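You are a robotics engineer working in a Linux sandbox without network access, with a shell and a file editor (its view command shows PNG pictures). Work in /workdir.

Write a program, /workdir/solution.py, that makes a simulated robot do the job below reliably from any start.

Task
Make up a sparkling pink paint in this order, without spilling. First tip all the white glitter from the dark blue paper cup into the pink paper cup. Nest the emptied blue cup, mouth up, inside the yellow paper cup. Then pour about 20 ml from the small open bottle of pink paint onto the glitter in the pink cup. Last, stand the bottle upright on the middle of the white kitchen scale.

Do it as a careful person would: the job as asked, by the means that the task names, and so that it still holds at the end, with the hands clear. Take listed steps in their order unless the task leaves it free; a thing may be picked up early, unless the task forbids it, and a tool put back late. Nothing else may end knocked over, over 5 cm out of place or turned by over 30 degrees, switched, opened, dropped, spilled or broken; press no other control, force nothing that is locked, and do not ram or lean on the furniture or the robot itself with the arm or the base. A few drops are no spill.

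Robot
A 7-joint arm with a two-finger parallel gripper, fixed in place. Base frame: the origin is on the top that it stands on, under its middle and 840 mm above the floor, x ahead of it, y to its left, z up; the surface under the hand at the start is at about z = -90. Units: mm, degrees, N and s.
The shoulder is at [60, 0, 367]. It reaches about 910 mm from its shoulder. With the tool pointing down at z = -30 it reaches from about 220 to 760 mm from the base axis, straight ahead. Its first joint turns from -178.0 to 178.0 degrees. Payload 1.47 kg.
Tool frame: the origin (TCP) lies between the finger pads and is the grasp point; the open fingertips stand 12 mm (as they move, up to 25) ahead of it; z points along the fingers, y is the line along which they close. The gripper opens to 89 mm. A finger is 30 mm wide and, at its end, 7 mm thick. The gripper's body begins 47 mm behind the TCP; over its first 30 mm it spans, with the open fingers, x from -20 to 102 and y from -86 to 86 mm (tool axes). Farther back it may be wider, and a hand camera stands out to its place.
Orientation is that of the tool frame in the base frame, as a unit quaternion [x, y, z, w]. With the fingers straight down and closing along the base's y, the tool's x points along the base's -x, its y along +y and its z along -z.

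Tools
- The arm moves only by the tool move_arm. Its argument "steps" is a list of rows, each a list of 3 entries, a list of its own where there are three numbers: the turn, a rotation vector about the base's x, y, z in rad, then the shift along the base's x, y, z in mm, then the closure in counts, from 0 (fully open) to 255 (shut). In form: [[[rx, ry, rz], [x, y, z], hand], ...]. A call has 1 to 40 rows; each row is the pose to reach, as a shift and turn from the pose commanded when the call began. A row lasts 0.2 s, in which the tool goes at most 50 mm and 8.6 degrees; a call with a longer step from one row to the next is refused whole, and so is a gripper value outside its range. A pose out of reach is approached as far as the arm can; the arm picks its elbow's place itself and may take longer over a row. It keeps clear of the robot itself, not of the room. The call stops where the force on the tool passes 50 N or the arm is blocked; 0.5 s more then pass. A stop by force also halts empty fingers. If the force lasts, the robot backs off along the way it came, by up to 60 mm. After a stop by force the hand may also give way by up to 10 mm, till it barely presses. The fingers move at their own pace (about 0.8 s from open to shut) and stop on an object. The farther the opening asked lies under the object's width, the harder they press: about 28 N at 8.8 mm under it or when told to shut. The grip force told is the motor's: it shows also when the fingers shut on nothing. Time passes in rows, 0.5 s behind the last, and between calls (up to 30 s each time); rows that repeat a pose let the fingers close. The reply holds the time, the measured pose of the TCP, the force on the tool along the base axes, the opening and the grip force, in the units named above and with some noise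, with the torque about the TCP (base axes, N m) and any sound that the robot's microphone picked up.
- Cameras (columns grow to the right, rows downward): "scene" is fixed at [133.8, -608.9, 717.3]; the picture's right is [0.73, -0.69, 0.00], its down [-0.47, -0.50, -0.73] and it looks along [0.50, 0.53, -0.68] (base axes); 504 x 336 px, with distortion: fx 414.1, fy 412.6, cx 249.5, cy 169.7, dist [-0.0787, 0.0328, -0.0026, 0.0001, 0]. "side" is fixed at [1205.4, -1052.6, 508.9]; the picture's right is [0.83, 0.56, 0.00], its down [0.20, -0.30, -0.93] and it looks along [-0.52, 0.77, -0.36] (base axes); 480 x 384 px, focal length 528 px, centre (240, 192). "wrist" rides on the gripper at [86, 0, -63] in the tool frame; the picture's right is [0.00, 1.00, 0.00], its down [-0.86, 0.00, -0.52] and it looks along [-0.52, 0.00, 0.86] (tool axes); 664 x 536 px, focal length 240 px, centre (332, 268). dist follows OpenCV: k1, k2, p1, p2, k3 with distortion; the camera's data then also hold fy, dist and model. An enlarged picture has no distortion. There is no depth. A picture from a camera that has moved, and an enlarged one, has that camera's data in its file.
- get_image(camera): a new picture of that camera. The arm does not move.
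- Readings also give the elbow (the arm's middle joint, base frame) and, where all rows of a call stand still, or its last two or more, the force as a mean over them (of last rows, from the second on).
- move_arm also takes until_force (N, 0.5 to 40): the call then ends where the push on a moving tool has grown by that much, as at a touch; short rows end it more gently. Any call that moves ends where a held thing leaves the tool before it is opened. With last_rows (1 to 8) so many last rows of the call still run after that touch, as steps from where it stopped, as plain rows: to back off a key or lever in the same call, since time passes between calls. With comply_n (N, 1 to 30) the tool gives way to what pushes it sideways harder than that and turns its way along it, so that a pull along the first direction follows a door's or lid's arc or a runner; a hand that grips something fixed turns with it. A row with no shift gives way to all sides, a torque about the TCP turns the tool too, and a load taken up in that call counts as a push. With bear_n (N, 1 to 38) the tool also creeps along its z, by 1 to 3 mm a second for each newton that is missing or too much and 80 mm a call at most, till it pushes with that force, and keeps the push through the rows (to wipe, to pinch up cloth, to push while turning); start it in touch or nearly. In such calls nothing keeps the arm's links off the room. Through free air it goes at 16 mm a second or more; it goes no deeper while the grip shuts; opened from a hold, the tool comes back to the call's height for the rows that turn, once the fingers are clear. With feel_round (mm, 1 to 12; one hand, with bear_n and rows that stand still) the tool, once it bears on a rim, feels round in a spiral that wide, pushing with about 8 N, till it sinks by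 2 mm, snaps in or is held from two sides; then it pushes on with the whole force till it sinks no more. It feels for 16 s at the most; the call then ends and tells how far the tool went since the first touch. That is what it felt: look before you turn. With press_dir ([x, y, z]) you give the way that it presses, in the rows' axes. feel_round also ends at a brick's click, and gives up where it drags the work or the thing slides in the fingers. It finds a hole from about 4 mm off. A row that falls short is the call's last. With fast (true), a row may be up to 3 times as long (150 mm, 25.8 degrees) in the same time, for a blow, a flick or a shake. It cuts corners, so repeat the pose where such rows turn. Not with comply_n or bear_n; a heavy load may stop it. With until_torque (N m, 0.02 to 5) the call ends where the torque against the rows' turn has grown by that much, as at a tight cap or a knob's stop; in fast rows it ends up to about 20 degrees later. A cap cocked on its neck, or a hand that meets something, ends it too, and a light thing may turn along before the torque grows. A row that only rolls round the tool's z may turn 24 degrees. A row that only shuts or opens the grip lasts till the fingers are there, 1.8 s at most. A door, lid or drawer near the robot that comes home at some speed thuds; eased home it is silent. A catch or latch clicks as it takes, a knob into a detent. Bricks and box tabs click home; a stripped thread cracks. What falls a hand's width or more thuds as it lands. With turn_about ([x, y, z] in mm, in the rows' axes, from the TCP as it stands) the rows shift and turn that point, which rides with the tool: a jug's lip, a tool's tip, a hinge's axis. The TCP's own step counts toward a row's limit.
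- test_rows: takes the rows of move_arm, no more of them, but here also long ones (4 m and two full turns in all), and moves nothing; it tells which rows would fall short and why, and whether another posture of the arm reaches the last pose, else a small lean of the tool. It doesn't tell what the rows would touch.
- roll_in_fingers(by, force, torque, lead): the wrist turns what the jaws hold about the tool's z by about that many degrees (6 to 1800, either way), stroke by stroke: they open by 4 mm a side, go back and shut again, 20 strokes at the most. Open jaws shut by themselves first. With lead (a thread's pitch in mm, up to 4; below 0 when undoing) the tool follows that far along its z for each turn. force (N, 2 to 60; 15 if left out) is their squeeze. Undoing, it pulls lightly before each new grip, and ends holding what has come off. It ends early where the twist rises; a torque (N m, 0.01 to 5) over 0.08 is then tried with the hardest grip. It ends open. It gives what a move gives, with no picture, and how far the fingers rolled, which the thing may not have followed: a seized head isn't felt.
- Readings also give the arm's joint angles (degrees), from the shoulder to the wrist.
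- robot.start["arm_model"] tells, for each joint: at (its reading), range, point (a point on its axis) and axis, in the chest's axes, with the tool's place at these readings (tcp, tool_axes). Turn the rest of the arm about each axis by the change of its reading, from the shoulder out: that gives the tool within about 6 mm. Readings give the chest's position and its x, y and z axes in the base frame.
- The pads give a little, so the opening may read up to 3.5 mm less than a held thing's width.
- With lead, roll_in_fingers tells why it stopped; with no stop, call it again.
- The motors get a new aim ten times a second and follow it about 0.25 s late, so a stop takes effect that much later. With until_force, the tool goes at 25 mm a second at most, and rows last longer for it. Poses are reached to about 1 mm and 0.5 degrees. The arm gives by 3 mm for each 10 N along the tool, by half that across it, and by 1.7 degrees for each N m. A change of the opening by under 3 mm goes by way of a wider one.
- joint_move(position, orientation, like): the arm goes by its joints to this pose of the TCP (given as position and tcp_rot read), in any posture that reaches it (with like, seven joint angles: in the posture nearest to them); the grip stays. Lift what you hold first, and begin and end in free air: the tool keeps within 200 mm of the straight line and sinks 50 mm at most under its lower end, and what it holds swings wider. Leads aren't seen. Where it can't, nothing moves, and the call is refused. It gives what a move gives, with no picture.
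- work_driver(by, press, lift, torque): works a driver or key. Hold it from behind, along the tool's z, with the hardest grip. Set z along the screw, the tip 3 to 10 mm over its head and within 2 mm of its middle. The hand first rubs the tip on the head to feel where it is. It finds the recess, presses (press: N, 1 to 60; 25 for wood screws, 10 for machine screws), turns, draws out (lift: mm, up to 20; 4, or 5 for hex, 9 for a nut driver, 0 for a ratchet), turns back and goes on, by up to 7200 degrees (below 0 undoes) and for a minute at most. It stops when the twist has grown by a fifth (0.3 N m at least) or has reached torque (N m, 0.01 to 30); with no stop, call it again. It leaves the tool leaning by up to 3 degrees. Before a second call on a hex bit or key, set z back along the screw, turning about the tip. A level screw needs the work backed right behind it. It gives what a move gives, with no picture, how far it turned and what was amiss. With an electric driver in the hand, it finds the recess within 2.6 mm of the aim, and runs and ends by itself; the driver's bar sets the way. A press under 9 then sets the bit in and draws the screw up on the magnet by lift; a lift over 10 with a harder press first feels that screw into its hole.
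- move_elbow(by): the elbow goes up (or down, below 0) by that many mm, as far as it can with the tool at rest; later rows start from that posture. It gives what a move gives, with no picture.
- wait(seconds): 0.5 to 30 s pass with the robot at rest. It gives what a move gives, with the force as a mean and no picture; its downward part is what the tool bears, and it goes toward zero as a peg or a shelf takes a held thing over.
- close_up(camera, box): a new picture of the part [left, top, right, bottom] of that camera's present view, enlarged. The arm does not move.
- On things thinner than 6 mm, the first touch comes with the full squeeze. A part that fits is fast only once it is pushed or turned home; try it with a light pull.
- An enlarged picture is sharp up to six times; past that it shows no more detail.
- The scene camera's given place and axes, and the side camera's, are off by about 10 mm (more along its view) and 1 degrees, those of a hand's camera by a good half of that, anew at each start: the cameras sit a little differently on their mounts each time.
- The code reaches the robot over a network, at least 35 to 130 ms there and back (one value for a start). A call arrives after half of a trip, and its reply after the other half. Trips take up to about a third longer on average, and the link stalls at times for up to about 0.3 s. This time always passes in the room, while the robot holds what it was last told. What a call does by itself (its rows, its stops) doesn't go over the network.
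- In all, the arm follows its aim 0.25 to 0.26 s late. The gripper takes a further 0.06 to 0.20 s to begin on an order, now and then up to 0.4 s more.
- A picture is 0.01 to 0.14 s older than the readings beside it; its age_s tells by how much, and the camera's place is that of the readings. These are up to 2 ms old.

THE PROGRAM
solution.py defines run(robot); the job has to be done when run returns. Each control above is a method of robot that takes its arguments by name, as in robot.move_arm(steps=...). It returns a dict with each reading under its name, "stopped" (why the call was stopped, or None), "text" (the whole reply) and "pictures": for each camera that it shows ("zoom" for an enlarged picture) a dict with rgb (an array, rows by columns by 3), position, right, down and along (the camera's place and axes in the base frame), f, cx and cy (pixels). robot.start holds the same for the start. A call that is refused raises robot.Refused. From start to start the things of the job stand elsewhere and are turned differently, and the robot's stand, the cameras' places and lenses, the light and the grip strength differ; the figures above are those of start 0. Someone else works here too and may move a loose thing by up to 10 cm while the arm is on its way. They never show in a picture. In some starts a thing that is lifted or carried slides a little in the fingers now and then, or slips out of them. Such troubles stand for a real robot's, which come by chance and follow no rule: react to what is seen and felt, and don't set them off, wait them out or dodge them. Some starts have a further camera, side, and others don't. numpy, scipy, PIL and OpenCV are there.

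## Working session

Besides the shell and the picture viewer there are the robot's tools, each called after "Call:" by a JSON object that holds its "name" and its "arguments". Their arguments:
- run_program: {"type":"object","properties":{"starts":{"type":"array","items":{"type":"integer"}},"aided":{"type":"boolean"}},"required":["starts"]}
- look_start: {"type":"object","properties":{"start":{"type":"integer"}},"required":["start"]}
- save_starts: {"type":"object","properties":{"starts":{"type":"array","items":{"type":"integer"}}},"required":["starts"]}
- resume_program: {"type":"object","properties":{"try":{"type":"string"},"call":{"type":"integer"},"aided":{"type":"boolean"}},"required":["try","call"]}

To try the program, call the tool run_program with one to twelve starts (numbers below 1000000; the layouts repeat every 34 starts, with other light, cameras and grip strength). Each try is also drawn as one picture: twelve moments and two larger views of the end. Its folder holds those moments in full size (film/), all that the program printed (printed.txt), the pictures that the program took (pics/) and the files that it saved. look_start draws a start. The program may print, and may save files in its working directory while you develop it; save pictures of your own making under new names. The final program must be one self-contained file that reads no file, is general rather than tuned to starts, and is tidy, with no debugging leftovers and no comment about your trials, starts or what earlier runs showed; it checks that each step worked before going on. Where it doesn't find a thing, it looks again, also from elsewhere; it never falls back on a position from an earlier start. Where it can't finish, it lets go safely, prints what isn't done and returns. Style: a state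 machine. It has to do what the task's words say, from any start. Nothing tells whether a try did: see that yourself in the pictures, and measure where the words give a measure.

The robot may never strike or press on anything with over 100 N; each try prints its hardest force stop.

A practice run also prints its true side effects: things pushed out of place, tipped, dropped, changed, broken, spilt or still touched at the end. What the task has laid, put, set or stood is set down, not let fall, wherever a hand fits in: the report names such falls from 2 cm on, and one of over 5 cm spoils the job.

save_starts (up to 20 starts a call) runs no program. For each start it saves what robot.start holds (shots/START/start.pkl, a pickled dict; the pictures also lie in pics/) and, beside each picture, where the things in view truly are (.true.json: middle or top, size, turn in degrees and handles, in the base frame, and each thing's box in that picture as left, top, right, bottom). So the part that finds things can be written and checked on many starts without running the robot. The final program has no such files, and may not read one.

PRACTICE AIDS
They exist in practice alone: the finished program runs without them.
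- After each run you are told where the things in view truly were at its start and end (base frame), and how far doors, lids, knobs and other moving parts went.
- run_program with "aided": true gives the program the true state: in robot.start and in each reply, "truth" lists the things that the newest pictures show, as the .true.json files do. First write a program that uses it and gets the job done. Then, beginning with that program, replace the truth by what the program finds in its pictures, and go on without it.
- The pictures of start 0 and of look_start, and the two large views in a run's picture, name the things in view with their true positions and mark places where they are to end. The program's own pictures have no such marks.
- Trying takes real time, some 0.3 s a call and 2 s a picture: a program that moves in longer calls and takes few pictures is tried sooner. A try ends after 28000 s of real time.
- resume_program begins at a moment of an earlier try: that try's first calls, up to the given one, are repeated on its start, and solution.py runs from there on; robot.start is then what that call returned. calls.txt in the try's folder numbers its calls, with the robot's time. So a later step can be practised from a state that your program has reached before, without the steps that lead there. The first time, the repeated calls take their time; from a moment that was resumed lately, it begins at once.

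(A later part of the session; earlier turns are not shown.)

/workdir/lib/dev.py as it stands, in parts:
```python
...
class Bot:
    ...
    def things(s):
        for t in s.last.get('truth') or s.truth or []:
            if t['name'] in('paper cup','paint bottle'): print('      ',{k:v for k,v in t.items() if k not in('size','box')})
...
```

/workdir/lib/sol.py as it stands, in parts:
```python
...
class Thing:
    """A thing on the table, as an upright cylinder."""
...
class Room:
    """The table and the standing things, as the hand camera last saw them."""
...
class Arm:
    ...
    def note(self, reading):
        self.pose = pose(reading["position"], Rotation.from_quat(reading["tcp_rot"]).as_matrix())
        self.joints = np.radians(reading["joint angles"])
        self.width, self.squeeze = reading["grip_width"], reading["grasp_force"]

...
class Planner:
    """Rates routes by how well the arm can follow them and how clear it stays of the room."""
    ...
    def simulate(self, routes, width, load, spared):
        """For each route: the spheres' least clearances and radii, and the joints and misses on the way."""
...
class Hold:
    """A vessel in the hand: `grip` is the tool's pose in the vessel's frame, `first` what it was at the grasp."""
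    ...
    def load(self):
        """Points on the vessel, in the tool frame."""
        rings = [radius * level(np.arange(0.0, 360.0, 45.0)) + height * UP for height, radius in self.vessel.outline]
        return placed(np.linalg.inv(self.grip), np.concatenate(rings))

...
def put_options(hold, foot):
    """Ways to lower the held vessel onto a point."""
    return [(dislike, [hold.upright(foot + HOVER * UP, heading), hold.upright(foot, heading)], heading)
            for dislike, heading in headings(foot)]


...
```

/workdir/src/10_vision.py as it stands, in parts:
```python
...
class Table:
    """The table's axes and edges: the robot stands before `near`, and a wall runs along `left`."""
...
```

```bash
cd /workdir; cat > tools/t_put.py <<'EOF'
import sys,re; sys.path.insert(0,'/workdir/lib')
import pickle, numpy as np, sol as S, spy
from types import SimpleNamespace as NS
np.set_printoptions(precision=0,suppress=True,linewidth=220)
names=['tipU','tipL','padU','padL','brk','link','knuck','body']; names=names+[n+'-' for n in names]+['cam','cambr','fl1','fl2','fl3']
def setup(run,n):
    P=spy.load(run); p=[p for p in P if p['n']==n][0]; nx=[q for q in P if q['n']>n][0]
    st=pickle.load(open('shots/0/start.pkl','rb')); robot=NS(start=st); arm=S.Arm(robot); room=S.Room(robot)
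    arm.note(p['last']); arm.aim=arm.pose; room.table_z=p['tz']
    room.table=S.Table(*map(float,re.findall(r'\[measure_table\] \[(.*)\]',open(f'runs/{run}/log.txt').read())[-1].split()))
    for k,f in nx['things'].items(): room.things[k]=S.Thing(f,*{'bottle':(17,88),'scale':(128,18)}.get(k,(32.3,71)))
    hold=p['grip'] and S.Hold(S.BOTTLE if p['grip'][0]=='bottle' else S.CUP,p['grip'][1])
    return arm,room,S.Planner(arm,room),hold
if __name__=='__main__':
    arm,room,P,hold=setup(sys.argv[1],int(sys.argv[2])); print(room.table,np.degrees(P.kinematics.limits.T))
    O=S.put_options(hold,room.things['scale'].top)
    c,r,j,m=P.simulate([o[1] for o in O],arm.width,hold.load,['scale']); N=names+['load']*len(hold.load)+['w+','w-','fa1','fa2','elbow']
    for k,o in enumerate(O): print(round(o[2]),N[c[k].argmin()],round(c[k].min()),j[-1,k],j[:,k].min(0),j[:,k].max(0),round(m[:,k].max(),1))
EOF
python3 tools/t_put.py 028_start20 113; python3 tools/t_put.py 028_start20 158
```

```text
Table(heading=0.5, near=354.0, left=206.0, right=-510.0) [[-175. -116. -175.   -3. -175.  -95. -175.]
 [ 175.  118.  175.  181.  175.  178.  175.]]
-99 w+ -22 [-24.  84.  36.  94.  82. -83. -11.] [-63.  45. -21.  94. -64. -88. -24.] [-24.  84.  41. 170.  87. -73.  -4.] 0.0
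-84 w+ -18 [-24.  78.  32. 109.  71. -79.  -7.] [-62.  45. -22. 109. -66. -86. -24.] [-24.  78.  38. 169.  77. -72.  -5.] 0.0
-69 w+ -13 [-25.  75.  27. 121.  57. -77.  -4.] [-62.  45. -23. 121. -69. -83. -24.] [-25.  75.  34. 168.  64. -71.  -4.] 0.0
-54 w- -30 [-27.  73.  22. 131.  39. -78.  -4.] [-62.  45. -24. 131. -71. -81. -23.] [-27.  73.  28. 167.  46. -71.  -4.] 0.0
-39 w- -55 [-30.  71.  16. 137.  20. -78.  -7.] [-61.  45. -25. 137. -73. -78. -22.] [-30.  71.  20. 165.  25. -70.  -7.] 0.0
-24 w- -51 [-35.  70.   9. 139.  -0. -77. -12.] [-61.  45. -25. 139. -75. -77. -21.] [-35.  70.  12. 162.   2. -70. -11.] 0.0
-9 w+ -45 [-40.  68.   3. 138. -21. -72. -16.] [-61.  45. -26. 138. -77. -72. -20.] [-40.  68.   3. 159. -21. -66. -13.] 0.0
6 w+ -21 [-44.  67.  -2. 134. -42. -64. -17.] [-61.  45. -26. 134. -79. -69. -19.] [-44.  67.  -2. 158. -42. -60. -11.] 0.0
21 w- -4 [-47.  67.  -7. 124. -65. -58. -10.] [-60.  45. -27. 124. -81. -68. -19.] [-46.  67.  -7. 156. -65. -56.  -3.] 0.0
36 w+ 2 [-46.  70. -10. 110. -86. -58.   2.] [-60.  45. -27. 110. -92. -68. -18.] [-43.  70. -10. 155. -83. -58.   8.] 0.0
51 w+ 0 [ -42.   75.  -14.   93. -102.  -64.   12.] [ -60.   45.  -28.   93. -106.  -68.  -17.] [-40.  75. -14. 154. -85. -64.  16.] 0.0
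Table(heading=0.5, near=354.0, left=206.0, right=-510.0) [[-175. -116. -175.   -3. -175.  -95. -175.]
 [ 175.  118.  175.  181.  175.  178.  175.]]
-99 load 10 [ -9.  76.  18.  94.  98. -67. -10.] [-51.  47. -35.  94. -83. -79. -14.] [ -9.  76.  21. 164. 102. -64.   8.] 0.0
-84 load 10 [ -8.  71.  16. 110.  82. -63.  -2.] [-51.  47. -35. 110. -85. -79.  -9.] [ -8.  71.  19. 163.  88. -63.   7.] 0.0
-69 w- 7 [ -9.  69.  14. 124.  62. -64.   6.] [-51.  47. -35. 124. -86. -77.  -9.] [ -9.  69.  17. 162.  69. -62.   6.] 0.0
-54 w- -36 [-14.  68.  10. 133.  41. -70.   8.] [-51.  47. -35. 133. -87. -76.  -8.] [-14.  68.  14. 160.  47. -65.   8.] 0.0
-39 w- -52 [-19.  69.   6. 138.  20. -75.   5.] [-50.  47. -36. 138. -89. -75.  -8.] [-19.  69.   8. 158.  23. -69.   5.] 0.0
-24 w+ -46 [-24.  69.   0. 139.  -1. -76.  -1.] [-50.  48. -36. 139. -90. -76.  -7.] [-24.  69.   0. 155.  -1. -71.  -0.] 0.0
-9 w+ -43 [-30.  69.  -5. 137. -22. -74.  -6.] [-50.  49. -36. 137. -91. -75.  -6.] [-29.  69.  -5. 151. -22. -69.  -4.] 0.0
6 w+ -14 [-34.  68. -10. 132. -42. -69.  -8.] [-50.  50. -36. 132. -92. -75.  -8.] [-33.  68. -10. 144. -42. -65.  -3.] 0.0
21 w- -1 [-37.  69. -15. 123. -63. -65.  -4.] [-50.  52. -36. 123. -94. -75.  -5.] [-35.  69. -15. 136. -63. -63.   2.] 0.0
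36 w+ 1 [-37.  72. -18. 109. -81. -65.   3.] [-50.  52. -36. 109. -95. -76.  -4.] [-34.  72. -18. 135. -81. -65.   9.] 0.0
51 w+ 0 [-36.  77. -21.  93. -96. -69.  11.] [ -49.   52.  -36.   93. -100.  -76.   -4.] [-32.  77. -21. 134. -96. -69.  14.] 0.0
```

```bash
cd /workdir; ls; wc -l src/*.py; cat tools/build.sh; cat src/00_head.py
```

```text
lib
old
pics
runs
shots
solution.py
src
start0
tools
view
  181 src/00_head.py
  462 src/10_vision.py
   95 src/15_room.py
  181 src/20_arm.py
  158 src/30_routes.py
  402 src/40_job.py
 1479 total
cd /workdir; cat src/[0-9]*.py > lib/sol.py
"""Sparkling pink paint: tip the glitter, nest the cups, pour the paint, stand the bottle on the scale.

The hand camera finds the things and is calibrated on the cups' rims. Each motion is chosen by
simulating the arm along many candidate paths. A state machine runs the steps and checks each one.
Units are mm, degrees, N and s; angles of joints and rotation vectors are in radians.
"""
import itertools
from collections import Counter
from contextlib import suppress
from dataclasses import astuple, dataclass, replace
from enum import Enum, auto

import cv2
import numpy as np
from scipy import ndimage
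from scipy.optimize import least_squares
from scipy.spatial.transform import Rotation

UP = np.array([0.0, 0.0, 1.0])
TABLE_Z = -90.0            # first guess; the camera refines it
SHOULDER = np.array([60.0, 0.0, 367.0])
WORK_RANGE = 950.0         # things farther from the shoulder's axis are not part of the job
SEARCH_RANGE = 550.0       # how far round the camera a picture is searched
MOVE_RANGE = 140.0         # how far from its last place a thing is looked for

CUP_HEIGHT = 71.0
CUP_RADIUS = 32.3
RIM_HEIGHT = 70.5          # centre line of the white rolled rim
RIM_RADIUS = 31.1
FLOOR_HEIGHT = 4.7         # a cup's inner floor
FLOOR_RADIUS = 22.7
WALL_SLOPE = 0.11          # growth of the inner radius with height
NESTED_RISE = 23.5         # how far a nested cup stands above the outer one

BOTTLE_HEIGHT = 88.0
BOTTLE_RADIUS = 17.0
NECK_RADIUS = 10.5
BOTTLE_PROFILE = ([0.0, 65.0, 75.0, 88.0], [17.0, 17.0, 10.5, 10.5])   # heights, radii
BOTTLE_LABEL = ((5.0, 17.0), (28.0, 53.0))                             # heights of its white bands

SCALE_SIZE = (170.0, 220.0)
SCALE_HEIGHT = 18.0
PAN_OFFSET = 18.0          # from the scale's middle to its pan's, away from the display

WALL_GAP = 28.0            # free room beyond the table's edge on the wall's side
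STAND_GAP = 45.0           # free room between the table and the robot's stand
STAND_TOP = 35.0           # the stand with what lies on it
ROBOT_BASE = ((200.0, 100.0), (70.0, 450.0))   # radius and height of the base plate and the column

PAINT_RANGE = (16.5, 24.0)     # ml that pass for about 20
PAINT_ZERO = 7.3           # the height that the paint's edge is counted from, the glitter allowed for
PAINT_PER_MM = 1.75
PAINT_TILT = 97.0          # the bottle is tilted no farther, and by PAINT_TILT_STEP a row
PAINT_TILT_STEP = 7.0
SWINGS = ((5.0, 14), (13.0, 13), (np.inf, 12))   # ml in the cup up to which a swing of so many rows makes up 20
MAX_POURS = 4
GLITTER_TRACE = 0.05       # a cup's floor with a smaller grainy share than this is bare

MAX_ROWS = 40
MAX_VISITS = 8             # of any one state
OPEN = 0
HOLD_FORCE = 0.45          # with less grip force than this the fingers hold nothing
TOUCH_FORCE = 2.5
CAMERA = np.array([86.0, 0.0, -63.0])          # in the tool frame
FINGER_CORNERS = ([15.0, 0.0, 22.5], [-15.0, 0.0, 22.5])
SIGHT_LINES = (([-0.25, 0.0, 0.97], 0.0), ([-0.3, 0.5, 0.95], 0.7), ([-0.3, -0.5, 0.95], 0.7))   # with dislikes
APPROACH = 70.0            # the hand comes at a vessel from this far back
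LIFT = 120.0               # a vessel is lifted this high
HOVER = 85.0               # and comes this high over the place where it is put
READY_TILT = 55.0          # the last look before a pour is at this tilt
PITCHES = (30.0, 36.0, 42.0, 48.0, 55.0)
NEAR = 230.0               # only a look from within this distance is exact enough to work by
VIEWPOINTS = ((200, 0), (200, 10), (300, 0), (220, 40), (220, -40),                   # distance, turn
              (380, 20), (200, 20), (380, -20), (200, -20))
OVERVIEWS = ((0, 0, 70, 480, 300), (-12, 20, 55, 470, 200), (5, -30, 70, 470, 200),   # swing, turn, pitch, reach, z
             (0, 0, 85, 560, 380), (-25, 0, 60, 450, 300), (8, 15, 60, 450, 300), (0, 0, 45, 560, 150))
CALIBRATION_VIEWS = (("yellow", -20.0, 45.0), ("pink", 25.0, 80.0), ("pink", -25.0, 45.0))   # cup, turn, pitch
SLIDE_LIMIT = (11.0, 10.0)     # what has shifted or tipped farther in the fingers is gripped anew before a pour

CUPS = ("blue", "pink", "yellow")
NAMES = {"blue": "the blue cup", "pink": "the pink cup", "yellow": "the yellow cup",
         "bottle": "the bottle", "scale": "the scale"}


# ----------------------------------------------------------------------------- geometry

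def unit(v):
    v = np.asarray(v, float)
    return v / np.linalg.norm(v, axis=-1, keepdims=True)


def rotation(vector):
    return Rotation.from_rotvec(vector).as_matrix()


def rotation_vector(matrix):
    return Rotation.from_matrix(matrix).as_rotvec()


def level(azimuth):
    """The horizontal unit vector(s) of an azimuth."""
    a = np.radians(azimuth)
    return np.stack([np.cos(a), np.sin(a), np.zeros_like(a)], -1)


def azimuth_of(v):
    return np.degrees(np.arctan2(v[..., 1], v[..., 0]))


def bearing(xy):
    """The azimuth of a place as seen from the shoulder."""
    return float(azimuth_of(np.asarray(xy)[:2] - SHOULDER[:2]))


def at_height(xy, z):
    xy = np.asarray(xy, float)[..., :2]
    return np.concatenate([xy, np.full(xy.shape[:-1] + (1,), float(z))], -1)


def angle_between(a, b):
    return float(np.degrees(np.arccos(np.clip(unit(a) @ unit(b), -1, 1))))


def tool_axes(heading, pitch):
    """The tool's axes with the fingers pointing `pitch` under the horizontal, the camera on top."""
    ahead, p = level(heading), np.radians(pitch)
    z = ahead * np.cos(p) - UP * np.sin(p)
    x = ahead * np.sin(p) + UP * np.cos(p)
    return np.column_stack([x, np.cross(z, x), z])


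def pose(position, axes=np.eye(3)):
    """The 4x4 matrices of positions and axes."""
    position, axes = np.asarray(position, float), np.asarray(axes, float)
    matrix = np.zeros(np.broadcast_shapes(position.shape[:-1], axes.shape[:-2]) + (4, 4))
    matrix[..., :3, :3], matrix[..., :3, 3], matrix[..., 3, 3] = axes, position, 1.0
    return matrix


def placed(frame, points):
    """Points given in a frame (or in each of many), in the axes that the frame is given in."""
    return np.asarray(points, float) @ np.swapaxes(frame[..., :3, :3], -1, -2) + frame[..., None, :3, 3]


def shifted(frame, by):
    return pose(frame[..., :3, 3] + by, frame[..., :3, :3])


def difference(a, b):
    """The distance and the angle between two poses."""
    step = np.linalg.inv(a) @ b
    return np.array([np.linalg.norm(step[:3, 3]), np.degrees(np.linalg.norm(rotation_vector(step[:3, :3])))])


def yawed(degrees):
    return rotation(np.radians(degrees)[..., None] * UP)


def standing(foot, heading):
    """The pose of an upright vessel: its origin is the middle of its foot, and z is its axis."""
    return pose(foot, yawed(np.float64(heading)))


def between(start, end, step, turn):
    """Poses after `start` up to `end`, at most `step` and `turn` apart, on an arc round the shoulder."""
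    a, b = start[..., :3, 3] - SHOULDER, end[..., :3, 3] - SHOULDER
    swing = (azimuth_of(b) - azimuth_of(a) + 180.0) % 360.0 - 180.0
    b = np.einsum("...ij,...j->...i", yawed(-swing), b)
    twist = rotation_vector(end[..., :3, :3] @ np.swapaxes(start[..., :3, :3], -1, -2))
    outer = np.maximum(np.linalg.norm(a[..., :2], axis=-1), np.linalg.norm(b[..., :2], axis=-1))
    length = np.hypot(np.linalg.norm(b - a, axis=-1), np.radians(swing) * outer)
    count = int(np.ceil(max(length.max() / step, np.degrees(np.linalg.norm(twist, axis=-1)).max() / turn, 1)))
    return [pose(SHOULDER + np.einsum("...ij,...j->...i", yawed(swing * t), a + (b - a) * t),
                 rotation(twist * t) @ start[..., :3, :3]) for t in np.arange(1, count + 1) / count]


def along_route(start, route, step, turn):
    """The poses from `start` through a list of waypoints."""
    return [point for a, b in zip([start, *route], route) for point in between(a, b, step, turn)]
```

```bash
cd /workdir; cat src/10_vision.py
```

```text
# ----------------------------------------------------------------------------- pictures

class View:
    """A picture with its camera. `mount` corrects the told place and turn, in the camera's axes."""

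    def __init__(self, picture, mount=np.zeros(6)):
        self.rgb = np.asarray(picture["rgb"], np.float32)
        self.told_place = np.array(picture["position"], float)
        u, _, vt = np.linalg.svd(np.column_stack([picture[k] for k in ("right", "down", "along")]))
        self.told_axes = u @ vt
        self.focal = np.array([picture["f"], picture.get("fy", picture["f"])], float)
        self.centre = np.array([picture["cx"], picture["cy"]], float) - 0.5
        self.dist = picture.get("dist")
        self.set_mount(mount)
        red, green, blue = np.moveaxis(self.rgb, -1, 0)
        total = red + green + blue + 20.0
        self.whiteness = np.log(self.rgb.min(-1) + 25.0)
        self.redness = np.log(red + 10.0)
        self.warmth = (red - blue) / total
        self.chroma = red + blue - 2 * green
        self.pinkness = self.chroma / total

    def set_mount(self, mount):
        self.place = self.told_place + self.told_axes @ mount[:3]
        self.axes = self.told_axes @ rotation(mount[3:6])

    def project(self, points):
        """Pixels of points; far outside the picture for those that the camera cannot see."""
        local = (np.asarray(points, float) - self.place) @ self.axes
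        xy = local[..., :2] / np.maximum(local[..., 2:], 1e-3)
        if self.dist is not None:
            k1, k2, p1, p2, k3 = self.dist[:5]
            x, y = np.moveaxis(np.clip(xy, -1.3, 1.3), -1, 0)
            r2 = x * x + y * y
            gain = 1 + r2 * (k1 + r2 * (k2 + r2 * k3))
            xy = np.stack([x * gain + 2 * p1 * x * y + p2 * (r2 + 2 * x * x),
                           y * gain + 2 * p2 * x * y + p1 * (r2 + 2 * y * y)], -1)
        return np.clip(xy * self.focal + self.centre, -1e4, 1e4)

    def cast(self, pixels, z):
        """Where the rays through undistorted pixels meet the height z."""
        xy = (pixels - self.centre) / self.focal
        rays = np.concatenate([xy, np.ones_like(xy[..., :1])], -1) @ self.axes.T
        return self.place + rays * ((z - self.place[2]) / rays[..., 2:])

    def sample(self, channel, points):
        """A channel's values at points; NaN outside the picture."""
        pixels = self.project(points)
        return ndimage.map_coordinates(channel, [pixels[..., 1], pixels[..., 0]], order=1, cval=np.nan)

    def colour(self, points):
        return np.stack([self.sample(self.rgb[..., k], points) for k in range(3)], -1)

    def pixel_size(self, point):
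        """The mm that a pixel covers at a point."""
        return max(float((point - self.place) @ self.axes[:, 2]), 1.0) / self.focal[0]


def grid(centre, half, step, z):
    """A square of points at height z, indexed [x, y]."""
    offsets = np.arange(-round(half / step), round(half / step) + 1) * step
    return at_height(np.stack(np.meshgrid(offsets, offsets, indexing="ij"), -1) + np.asarray(centre)[:2], z)


def in_work_range(points):
    return np.linalg.norm(points[..., :2] - SHOULDER[:2], axis=-1) < WORK_RANGE


def peaks(score, threshold, spacing, limit=12):
    """Indices of the highest local maxima."""
    found = np.argwhere((score == ndimage.maximum_filter(score, spacing)) & (score > threshold))
    return sorted(map(tuple, found), key=lambda index: -score[index])[:limit]


def best_along(response, offsets):
    """For each row of responses: the offset of its maximum, interpolated, and its strength."""
    response = np.nan_to_num(response, nan=-9.0)
    k = response[:, 1:-1].argmax(1) + 1
    before, top, after = (response[np.arange(len(k)), k + d] for d in (-1, 0, 1))
    shift = np.clip((after - before) / np.maximum(2 * (2 * top - before - after), 1e-9), -1, 1)
    strength = np.where((top >= before) & (top >= after) & (np.minimum(before, after) > -9), top, 0.0)
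    return offsets[k] + shift * (offsets[1] - offsets[0]), strength


def trace_line(view, points, normals, reach, width):
    """Offsets along the normals to a thin white line near each point, and its contrast there."""
    step = width / 8
    offsets = np.arange(-round(reach / step) - 8, round(reach / step) + 9) * step
    values = view.sample(view.whiteness, points[:, None] + offsets[:, None] * normals[:, None])
    values = ndimage.gaussian_filter1d(values, 2.0, axis=1, truncate=2.0)
    before, middle, after = values[:, :-16], values[:, 8:-8], values[:, 16:]
    offset, _ = best_along(middle - (before + after) / 2, offsets[8:-8])
    k = np.abs(offsets[8:-8] - offset[:, None]).argmin(1)
    return offset, np.nan_to_num((middle - np.maximum(before, after))[np.arange(len(k)), k])


def trace_edge(view, channel, points, normals, reach, width):
    """Offsets along the normals to where a channel falls most steeply, and by how much it falls."""
    step = width / 4
    offsets = np.arange(-round(reach / step) - 4, round(reach / step) + 5) * step
    values = view.sample(channel, points[:, None] + offsets[:, None] * normals[:, None])
    values = ndimage.gaussian_filter1d(values, 2.0, axis=1, truncate=2.0)
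    offset, strength = best_along(values[:, 2:-6] - values[:, 6:-2], offsets[4:-4])
    return offset, 2 * strength


# ----------------------------------------------------------------------------- finding the cups

@dataclass
class Rim:
    """A cup's rim in one view."""
    view: View
    centre: np.ndarray
    radius: float
    pixels: np.ndarray
    pixel_size: float
    share: float


def rim_misfit(points, centre, radius, oval):
    """How far points lie outside a slightly oval rim."""
    offset = points[:, :2] - centre
    angle = 2 * np.arctan2(offset[:, 1], offset[:, 0])
    return np.linalg.norm(offset, axis=1) - radius - oval[0] * np.cos(angle) - oval[1] * np.sin(angle)


def fit_rim(view, guess, z):
    """The white rim near a guess, at height z, or None."""
    outward = level(np.arange(0.0, 360.0, 5.0))
    fit = np.array([guess[0], guess[1], RIM_RADIUS, 0.0, 0.0])
    size = view.pixel_size(at_height(guess, z))
    for reach in (5.0, 3.0):
        points = at_height(fit, z) + fit[2] * outward
        offset, contrast = trace_line(view, points, outward, reach, max(2.4, 2.0 * size))
        points = (points + offset[:, None] * outward)[contrast > 0.05]
        if len(points) < 25:
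            return None
        fit = least_squares(lambda v: np.r_[rim_misfit(points, v[:2], v[2], v[3:]), 0.1 * v[3:]], fit,
                            loss="soft_l1", f_scale=0.3).x
    points = points[np.abs(rim_misfit(points, fit[:2], fit[2], fit[3:])) < max(0.6, 0.4 * size)]
    if len(points) < 36 or abs(fit[2] - RIM_RADIUS) > 1.2 + 1.5 * size:
        return None
    return Rim(view, fit[:2], fit[2], view.project(points), size, len(points) / len(outward))


def cup_colour(rim, z):
    """The name of a cup, by the inner wall that faces the camera."""
    away = azimuth_of(at_height(rim.centre, z) - rim.view.place)
    outward = level(away + np.arange(-70.0, 71.0, 10.0))
    wall = np.concatenate([at_height(rim.centre, z - depth) + (RIM_RADIUS - 1.6 - WALL_SLOPE * depth) * outward
                           for depth in (12.0, 18.0, 24.0, 30.0)])
    colours = rim.view.colour(wall)
    colours = colours[np.isfinite(colours).all(1)]
    if len(colours) < 10:
        return None
    red, green, blue = np.median(colours, 0) + 1.0
    if red < 0.92 * green and blue > 0.75 * green:
        return "blue"
    if red > 1.2 * green and blue > 0.82 * green:
        return "pink"
    if 0.98 * green < red < 1.42 * green and blue < 0.66 * green:
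        return "yellow"
    return None


def find_cups(view, centre, half, z):
    """The cups whose rims lie at height z in a square round `centre`: {name: Rim}."""
    step, pad = 1.5, 26
    points = grid(centre, half + pad * step, step, z)
    image = ndimage.gaussian_filter(view.sample(view.whiteness, points), 0.6, truncate=2.0).astype(np.float32)
    count = len(image) - 2 * pad
    score = np.zeros((count, count), np.float32)
    for direction in level(np.arange(0.0, 360.0, 10.0))[:, :2]:
        corners = [np.round(direction * (RIM_RADIUS + d) / step).astype(int) + pad for d in (-4.5, 0.0, 4.5)]
        inside, line, outside = (image[i:i + count, j:j + count] for i, j in corners)
        score += np.clip(np.nan_to_num(line - np.maximum(inside, outside)), -0.05, 0.15) / (36 * 0.15)
    points = points[pad:-pad, pad:-pad]
    cups = {}
    for index in peaks(score * in_work_range(points), 0.25, 21):
        rim = fit_rim(view, points[index], z)
        name = rim and cup_colour(rim, z)
        if name and (name not in cups or rim.share > cups[name].share):
            cups[name] = rim
    return cups


def calibrate(rims, table_z):
    """The hand camera's mount and the table's height that make the rims agree between views.

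    `rims` is a list of (name, Rim). A cup whose views disagree has been moved meanwhile: each of
    its views then gets a place of its own.
    """
    prior = np.array([7.0, 7.0, 14.0, 0.015, 0.015, 0.015, 1.0])
    keys = [name for name, _ in rims]
    while True:
        names = sorted(set(keys))

        def misfits(v):
            for key, (_, rim) in zip(keys, rims):
                rim.view.set_mount(v)
                cup = v[7:].reshape(-1, 4)[names.index(key)]
                points = rim.view.cast(rim.pixels, table_z + v[6] + RIM_HEIGHT)
                yield rim_misfit(points, cup[:2], RIM_RADIUS, cup[2:]) / rim.pixel_size

        start = np.concatenate([np.zeros(7)] + [[*rims[keys.index(name)][1].centre, 0, 0] for name in names])
        fit = least_squares(lambda v: np.concatenate([*misfits(v), v[:7] / prior]), start, loss="soft_l1",
                            f_scale=0.7, x_scale=np.r_[prior, [5.0] * (4 * len(names))]).x
        errors = [np.sqrt(np.mean(m ** 2)) for m in misfits(fit)]
        shared = [k for k, key in enumerate(keys) if keys.count(key) > 1 and errors[k] > 1.0]
        if not shared:
            return fit[:6], table_z + fit[6]
        moved = keys[max(shared, key=lambda k: errors[k])]
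        keys = [f"{key}{k}" if key == moved else key for k, key in enumerate(keys)]


# ----------------------------------------------------------------------------- finding the rest

def draw_bottle(view, foot, points):
    """The standing bottle's pink parts as the camera sees them, drawn on a level grid."""
    image = np.zeros(points.shape[:2], np.float32)
    step = points[1, 0, 0] - points[0, 0, 0]
    discs = [(height, np.interp(height, *BOTTLE_PROFILE), 1 - 0.85 * any(a < height <= b for a, b in BOTTLE_LABEL))
             for height in np.arange(0.0, BOTTLE_HEIGHT + 1, 2.0)]
    for height, radius, pink in discs + [(BOTTLE_HEIGHT, NECK_RADIUS - 1.5, 0.7)]:
        gain = (view.place[2] - points[0, 0, 2]) / (view.place[2] - foot[2] - height)
        centre = view.place[:2] + (foot[:2] - view.place[:2]) * gain
        cover = np.clip((radius * gain - np.linalg.norm(points[..., :2] - centre, axis=-1)) / step + 0.5, 0, 1)
        image += cover * (pink - image)
    return image


def fit_bottle(view, guess, foot_z):
    """The place of a standing bottle near a guess, and how well it matches."""
    place, match = np.array(guess[:2], float), 0.0
    for step, slack in ((1.5, 10), (0.7, 5)):
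        points = grid(place, 42.0 + slack * step, step, foot_z + 70.0)
        image = np.clip(np.nan_to_num(view.sample(view.pinkness, points)), 0.02, 0.32).astype(np.float32)
        model = draw_bottle(view, at_height(place, foot_z), points[slack:-slack, slack:-slack])
        score = cv2.matchTemplate(image, model, cv2.TM_CCOEFF_NORMED)
        i, j = np.unravel_index(score.argmax(), score.shape)
        place += best_along(np.stack([score[:, j], score[i]]), np.arange(-slack, slack + 1) * step)[0]
        match = float(score.max())
    return place, match


def find_bottle(view, centre, half, foot_z):
    """The place of the upright bottle in a square round `centre`, or None."""
    points = grid(centre, half, 2.0, foot_z + 70.0)
    pink = ndimage.gaussian_filter(np.nan_to_num(view.sample(view.pinkness, points)), 4.0)
    fits = [fit_bottle(view, points[index], foot_z) for index in peaks(pink * in_work_range(points), 0.12, 15, 5)]
    place, match = max(fits, key=lambda fit: fit[1], default=(None, 0.0))
    return place if match > 0.83 else None


def scale_outline(pose, z):
    """Points on the straight parts of the scale's edge, and their outward normals."""
    points, normals = [], []
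    for side in range(4):
        normal, along = level(pose[2] + 90.0 * side), level(pose[2] + 90.0 * (side + 1))
        depth, width = SCALE_SIZE[side % 2] / 2, SCALE_SIZE[1 - side % 2] / 2 - 20
        points.append(at_height(pose, z) + depth * normal + np.linspace(-width, width, 16)[:, None] * along)
        normals.append(np.tile(normal, (16, 1)))
    return np.concatenate(points), np.concatenate(normals)


def fit_scale(view, pose, z):
    """The scale's (x, y, turn) near a guess, its display toward its own -y; or None."""
    pose = np.array(pose, float)
    for reach in (14.0, 5.0):
        points, normals = scale_outline(pose, z)
        width = max(2.5, 2.0 * view.pixel_size(at_height(pose, z)))
        offset, fall = trace_edge(view, view.whiteness, points, normals, reach, width)
        seen, found = fall > 0.2, points + offset[:, None] * normals

        def misfit(v):
            model, outward = scale_outline(v, z)
            return np.sum((found - model) * outward, 1)

        if seen.sum() < 28:
            return None
        pose = least_squares(lambda v: misfit(v)[seen], pose, loss="cauchy", f_scale=2.0).x
    sides = (seen & (np.abs(misfit(pose)) < 4.0)).reshape(4, 16).sum(1)
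    if np.sort(sides)[1] < 5 or sides.sum() < 32:
        return None
    patch = np.stack(np.meshgrid(np.arange(-22.0, 23.0, 3.0), np.arange(77.0, 96.0, 2.0)), -1).reshape(-1, 2)
    green = []
    for end in (-1, 1):
        points = at_height(pose, z) + patch @ np.array([level(pose[2]), end * level(pose[2] + 90.0)])
        green.append(np.median(np.nan_to_num(-view.sample(view.pinkness, points))))
    if abs(green[0] - green[1]) < 0.02:
        return None
    return pose + [0.0, 0.0, 180.0 * (green[1] > green[0])]


def find_scale(view, centre, half, z):
    """The scale's (x, y, turn) in a square round `centre`, or None."""
    step = 5.0
    points = grid(centre, half + 140.0, step, z)
    white = (view.sample(view.warmth, points) < 0.1) & (view.sample(view.whiteness, points) > np.log(85.0))
    image = np.where(np.isnan(view.sample(view.warmth, points)), 0.35, white).astype(np.float32)
    offsets = grid([0.0, 0.0], 160.0, step, 0.0)
    turns, scores = np.arange(0.0, 180.0, 7.5), []
    for turn in turns:
        beyond = np.maximum(np.abs(offsets @ level(turn)) - SCALE_SIZE[0] / 2,
                            np.abs(offsets @ level(turn + 90.0)) - SCALE_SIZE[1] / 2)
        inside, around = beyond < 0, (beyond >= 0) & (beyond < 20)
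        scores.append(cv2.filter2D(image, -1, (inside / inside.sum() - around / around.sum()).astype(np.float32)))
    score = np.max(scores, 0) * in_work_range(points)
    for index in peaks(score, 0.45, 15, 4):
        pose = fit_scale(view, [*points[index][:2], turns[np.argmax(scores, 0)[index]]], z)
        if pose is not None:
            return pose
    return None


@dataclass
class Table:
    """The table's axes and edges: the robot stands before `near`, and a wall runs along `left`."""
    heading: float
    near: float
    left: float
    right: float


def find_table(view, things, z):
    """The edges of the wooden table on which the things stand, or None."""
    centre = np.mean(things, 0)
    points = grid(centre, 750.0, 4.0, z)
    warmth = view.sample(view.warmth, points)
    wood = np.nanmedian(np.sort(np.nan_to_num(warmth[125:250, 125:250]), axis=None)[-4000:])
    mask = ndimage.gaussian_filter(np.clip((warmth / wood - 0.55) / 0.3, 0, 1), 1.0, truncate=2.0)
    slope = np.nan_to_num(np.stack(np.gradient(mask), -1))
    strong = np.linalg.norm(slope, axis=-1) > 0.04
    places, outward = points[strong][:, :2], -slope[strong]
    bins = np.arange(100.0, 800.0, 4.0)

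    def edge(heading, sign):
        """The strongest straight edge toward `heading`: beyond the things (1) or before them (-1)."""
        normal = level(heading)[:2]
        facing = sign * outward @ normal
        votes = np.histogram(places @ normal, bins, weights=facing * (np.abs(unit(outward) @ normal) > 0.9))[0]
        votes = ndimage.gaussian_filter1d(votes, 1.0) * (sign * bins[1:] > np.max(sign * things[:, :2] @ normal))
        return votes.max(), bins[votes.argmax()] + 2.0

    edges = {heading: (edge(heading, -1), edge(heading + 90.0, 1), edge(heading - 90.0, 1))
             for heading in bearing(centre) + np.arange(-60.0, 75.0, 1.0)}
    heading = max(edges, key=lambda h: sum(votes for votes, _ in edges[h]))
    near, left, right = edges[heading]
    if min(near[0], left[0], right[0]) < 4.0:
        return None
    return Table(heading, near[1], left[1], -right[1])



# ----------------------------------------------------------------------------- looking into vessels

@dataclass(frozen=True)
class Ring:
    """A circle on a vessel across which a channel of the picture falls outward.

    It shows only where the camera stands within `sight` outside the circle's tangent.
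    """
    height: float
    radius: float
    channel: str
    fall: float
    sight: tuple = (-np.inf, np.inf)

    def points(self, frame, outward, margin=0.0):
        return placed(frame, (self.radius + margin) * outward + self.height * UP)

    def shows(self, eye, outward):
        outside = np.sum(eye * outward, -1) - self.radius
        return (self.sight[0] < outside) & (outside < self.sight[1])


def slid(frame, vessel, slide):
    """A vessel's frame after a slide: a shift (x, y, z) of its mouth, then a tip about x and y there."""
    slide, mouth = np.asarray(slide, float), vessel.height * UP
    tip = rotation(np.radians(slide[..., 3:5]) @ np.eye(2, 3))
    return frame @ pose(slide[..., :3] + mouth, tip) @ pose(-mouth)


def flattened(vessel, slide):
    """The stretch of a held vessel's rings; a slide's last entry is added to the usual flattening."""
    return np.array([1.0, 1.0 - vessel.flattening - slide[5], 1.0])


def rarity(vessel, slide):
    return 0.02 * np.abs(slide / vessel.play).sum(-1)


def search_slide(view, frame, vessel, slides, rings):
    """The one of many slides that lays some of the vessel's rings best on the picture's edges."""
    slides = np.array(list(slides), float)
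    frames, outward = slid(frame, vessel, slides), level(np.arange(0.0, 360.0, 10.0)) * flattened(vessel, slides[0])
    eyes, score = placed(np.linalg.inv(frames), [view.place]), -rarity(vessel, slides)
    for ring in rings:
        inside, outside = (view.sample(getattr(view, ring.channel), ring.points(frames, outward, d)) for d in (-1, 1))
        score += np.mean(np.tanh(np.nan_to_num(inside - outside) / (2 * ring.fall)) * ring.shows(eyes, outward), 1)
    return slides[score.argmax()]


def refine_slide(view, frame, vessel, slide):
    """Fits a slide to the edges near a guess; also gives the share of each ring that was found."""
    outward, rings = level(np.arange(0.0, 360.0, 7.5)), vessel.mouth_rings + vessel.body_rings
    for reach in (6.5, 4.0, 2.7):
        guess, edges = slid(frame, vessel, slide), []
        normals = outward @ guess[:3, :3].T
        for ring in rings:
            points = ring.points(guess, outward * flattened(vessel, slide))
            size = view.pixel_size(points.mean(0))
            offset, strength = trace_edge(view, np.sign(ring.fall) * getattr(view, ring.channel), points, normals,
                                          reach * size, 2.0 * size)
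            found = (strength > abs(ring.fall)) & ring.shows(placed(np.linalg.inv(guess), [view.place]), outward)
            edges.append((points + offset[:, None] * normals)[found])

        def misfits(v):
            inward = np.linalg.inv(slid(frame, vessel, v))
            eye = placed(inward, [view.place])[0]
            for ring, points in zip(rings, edges):
                rays = placed(inward, points) - eye
                hits = (eye + rays * (ring.height - eye[2]) / rays[:, 2:]) / flattened(vessel, v)
                yield (np.linalg.norm(hits[:, :2], axis=1) - ring.radius) * view.focal[0] / (eye[2] - ring.height)

        slide = least_squares(lambda v: np.concatenate([*misfits(v), v / vessel.play]), slide,
                              loss="cauchy", f_scale=0.7, x_scale=vessel.play).x
    return slide, np.array([np.exp(-(misfit / 1.2) ** 2).sum() / len(outward) for misfit in misfits(slide)])


def find_slide(view, frame, vessel):
    """How far a held vessel has slid from its supposed frame, or None if it is not seen in the hand."""
    mouths = [search_slide(view, frame, vessel, itertools.product(range(-30, 17), range(-4, 5), [z], [0], [0], [0]),
                           vessel.mouth_rings) for z in range(-15, 10, 3)]
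    rolls = np.arange(-12, 13, 1.5) if vessel.flattening else [0]
    whole = search_slide(view, frame, vessel, [(*mouth[:3], roll, pitch, 0) for mouth in mouths for roll in rolls
                                               for pitch in range(-30, 31)], vessel.mouth_rings + vessel.body_rings)
    fits = [refine_slide(view, frame, vessel, guess) for guess in (whole, np.zeros(6))]
    slide, shares = max(fits, key=lambda fit: fit[1].sum() - rarity(vessel, fit[0]))
    mouth, body = np.split(shares, [len(vessel.mouth_rings)])
    return slide[:5] if min(mouth.mean(), body.sum()) > 0.15 and mouth.mean() + body.sum() > 0.66 else None


def grainy_share(view, frame):
    """The share of a cup's floor that shows small dark grains."""
    points = grid([0.0, 0.0], 17.0, 0.3, FLOOR_HEIGHT)
    image = ndimage.gaussian_filter(np.nan_to_num(view.sample(view.whiteness, placed(frame, points))), 1.0)
    grains = ndimage.grey_closing(image, 11) - image > 0.12
    return float(grains[np.linalg.norm(points[..., :2], axis=-1) < 17.0].mean())


def paint_volume(view, foot):
    """The ml in a standing cup, by where its bright contents meet the far wall; None if that is not seen."""
    outward = level(azimuth_of(foot - view.place) + np.arange(-80.0, 81.0, 4.0))
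    heights = np.arange(0.0, 50.0, 0.25)
    radii = FLOOR_RADIUS - 0.7 + WALL_SLOPE * (heights - FLOOR_HEIGHT)
    wall = view.sample(view.redness, foot + radii[:, None, None] * outward + heights[:, None, None] * UP)
    falls = np.median(np.nan_to_num(wall[:-8] - wall[8:]), 1)
    if falls.max() < 0.1:
        return None
    return max(PAINT_PER_MM * (heights[falls.argmax() + 4] - PAINT_ZERO), 0.0)
```

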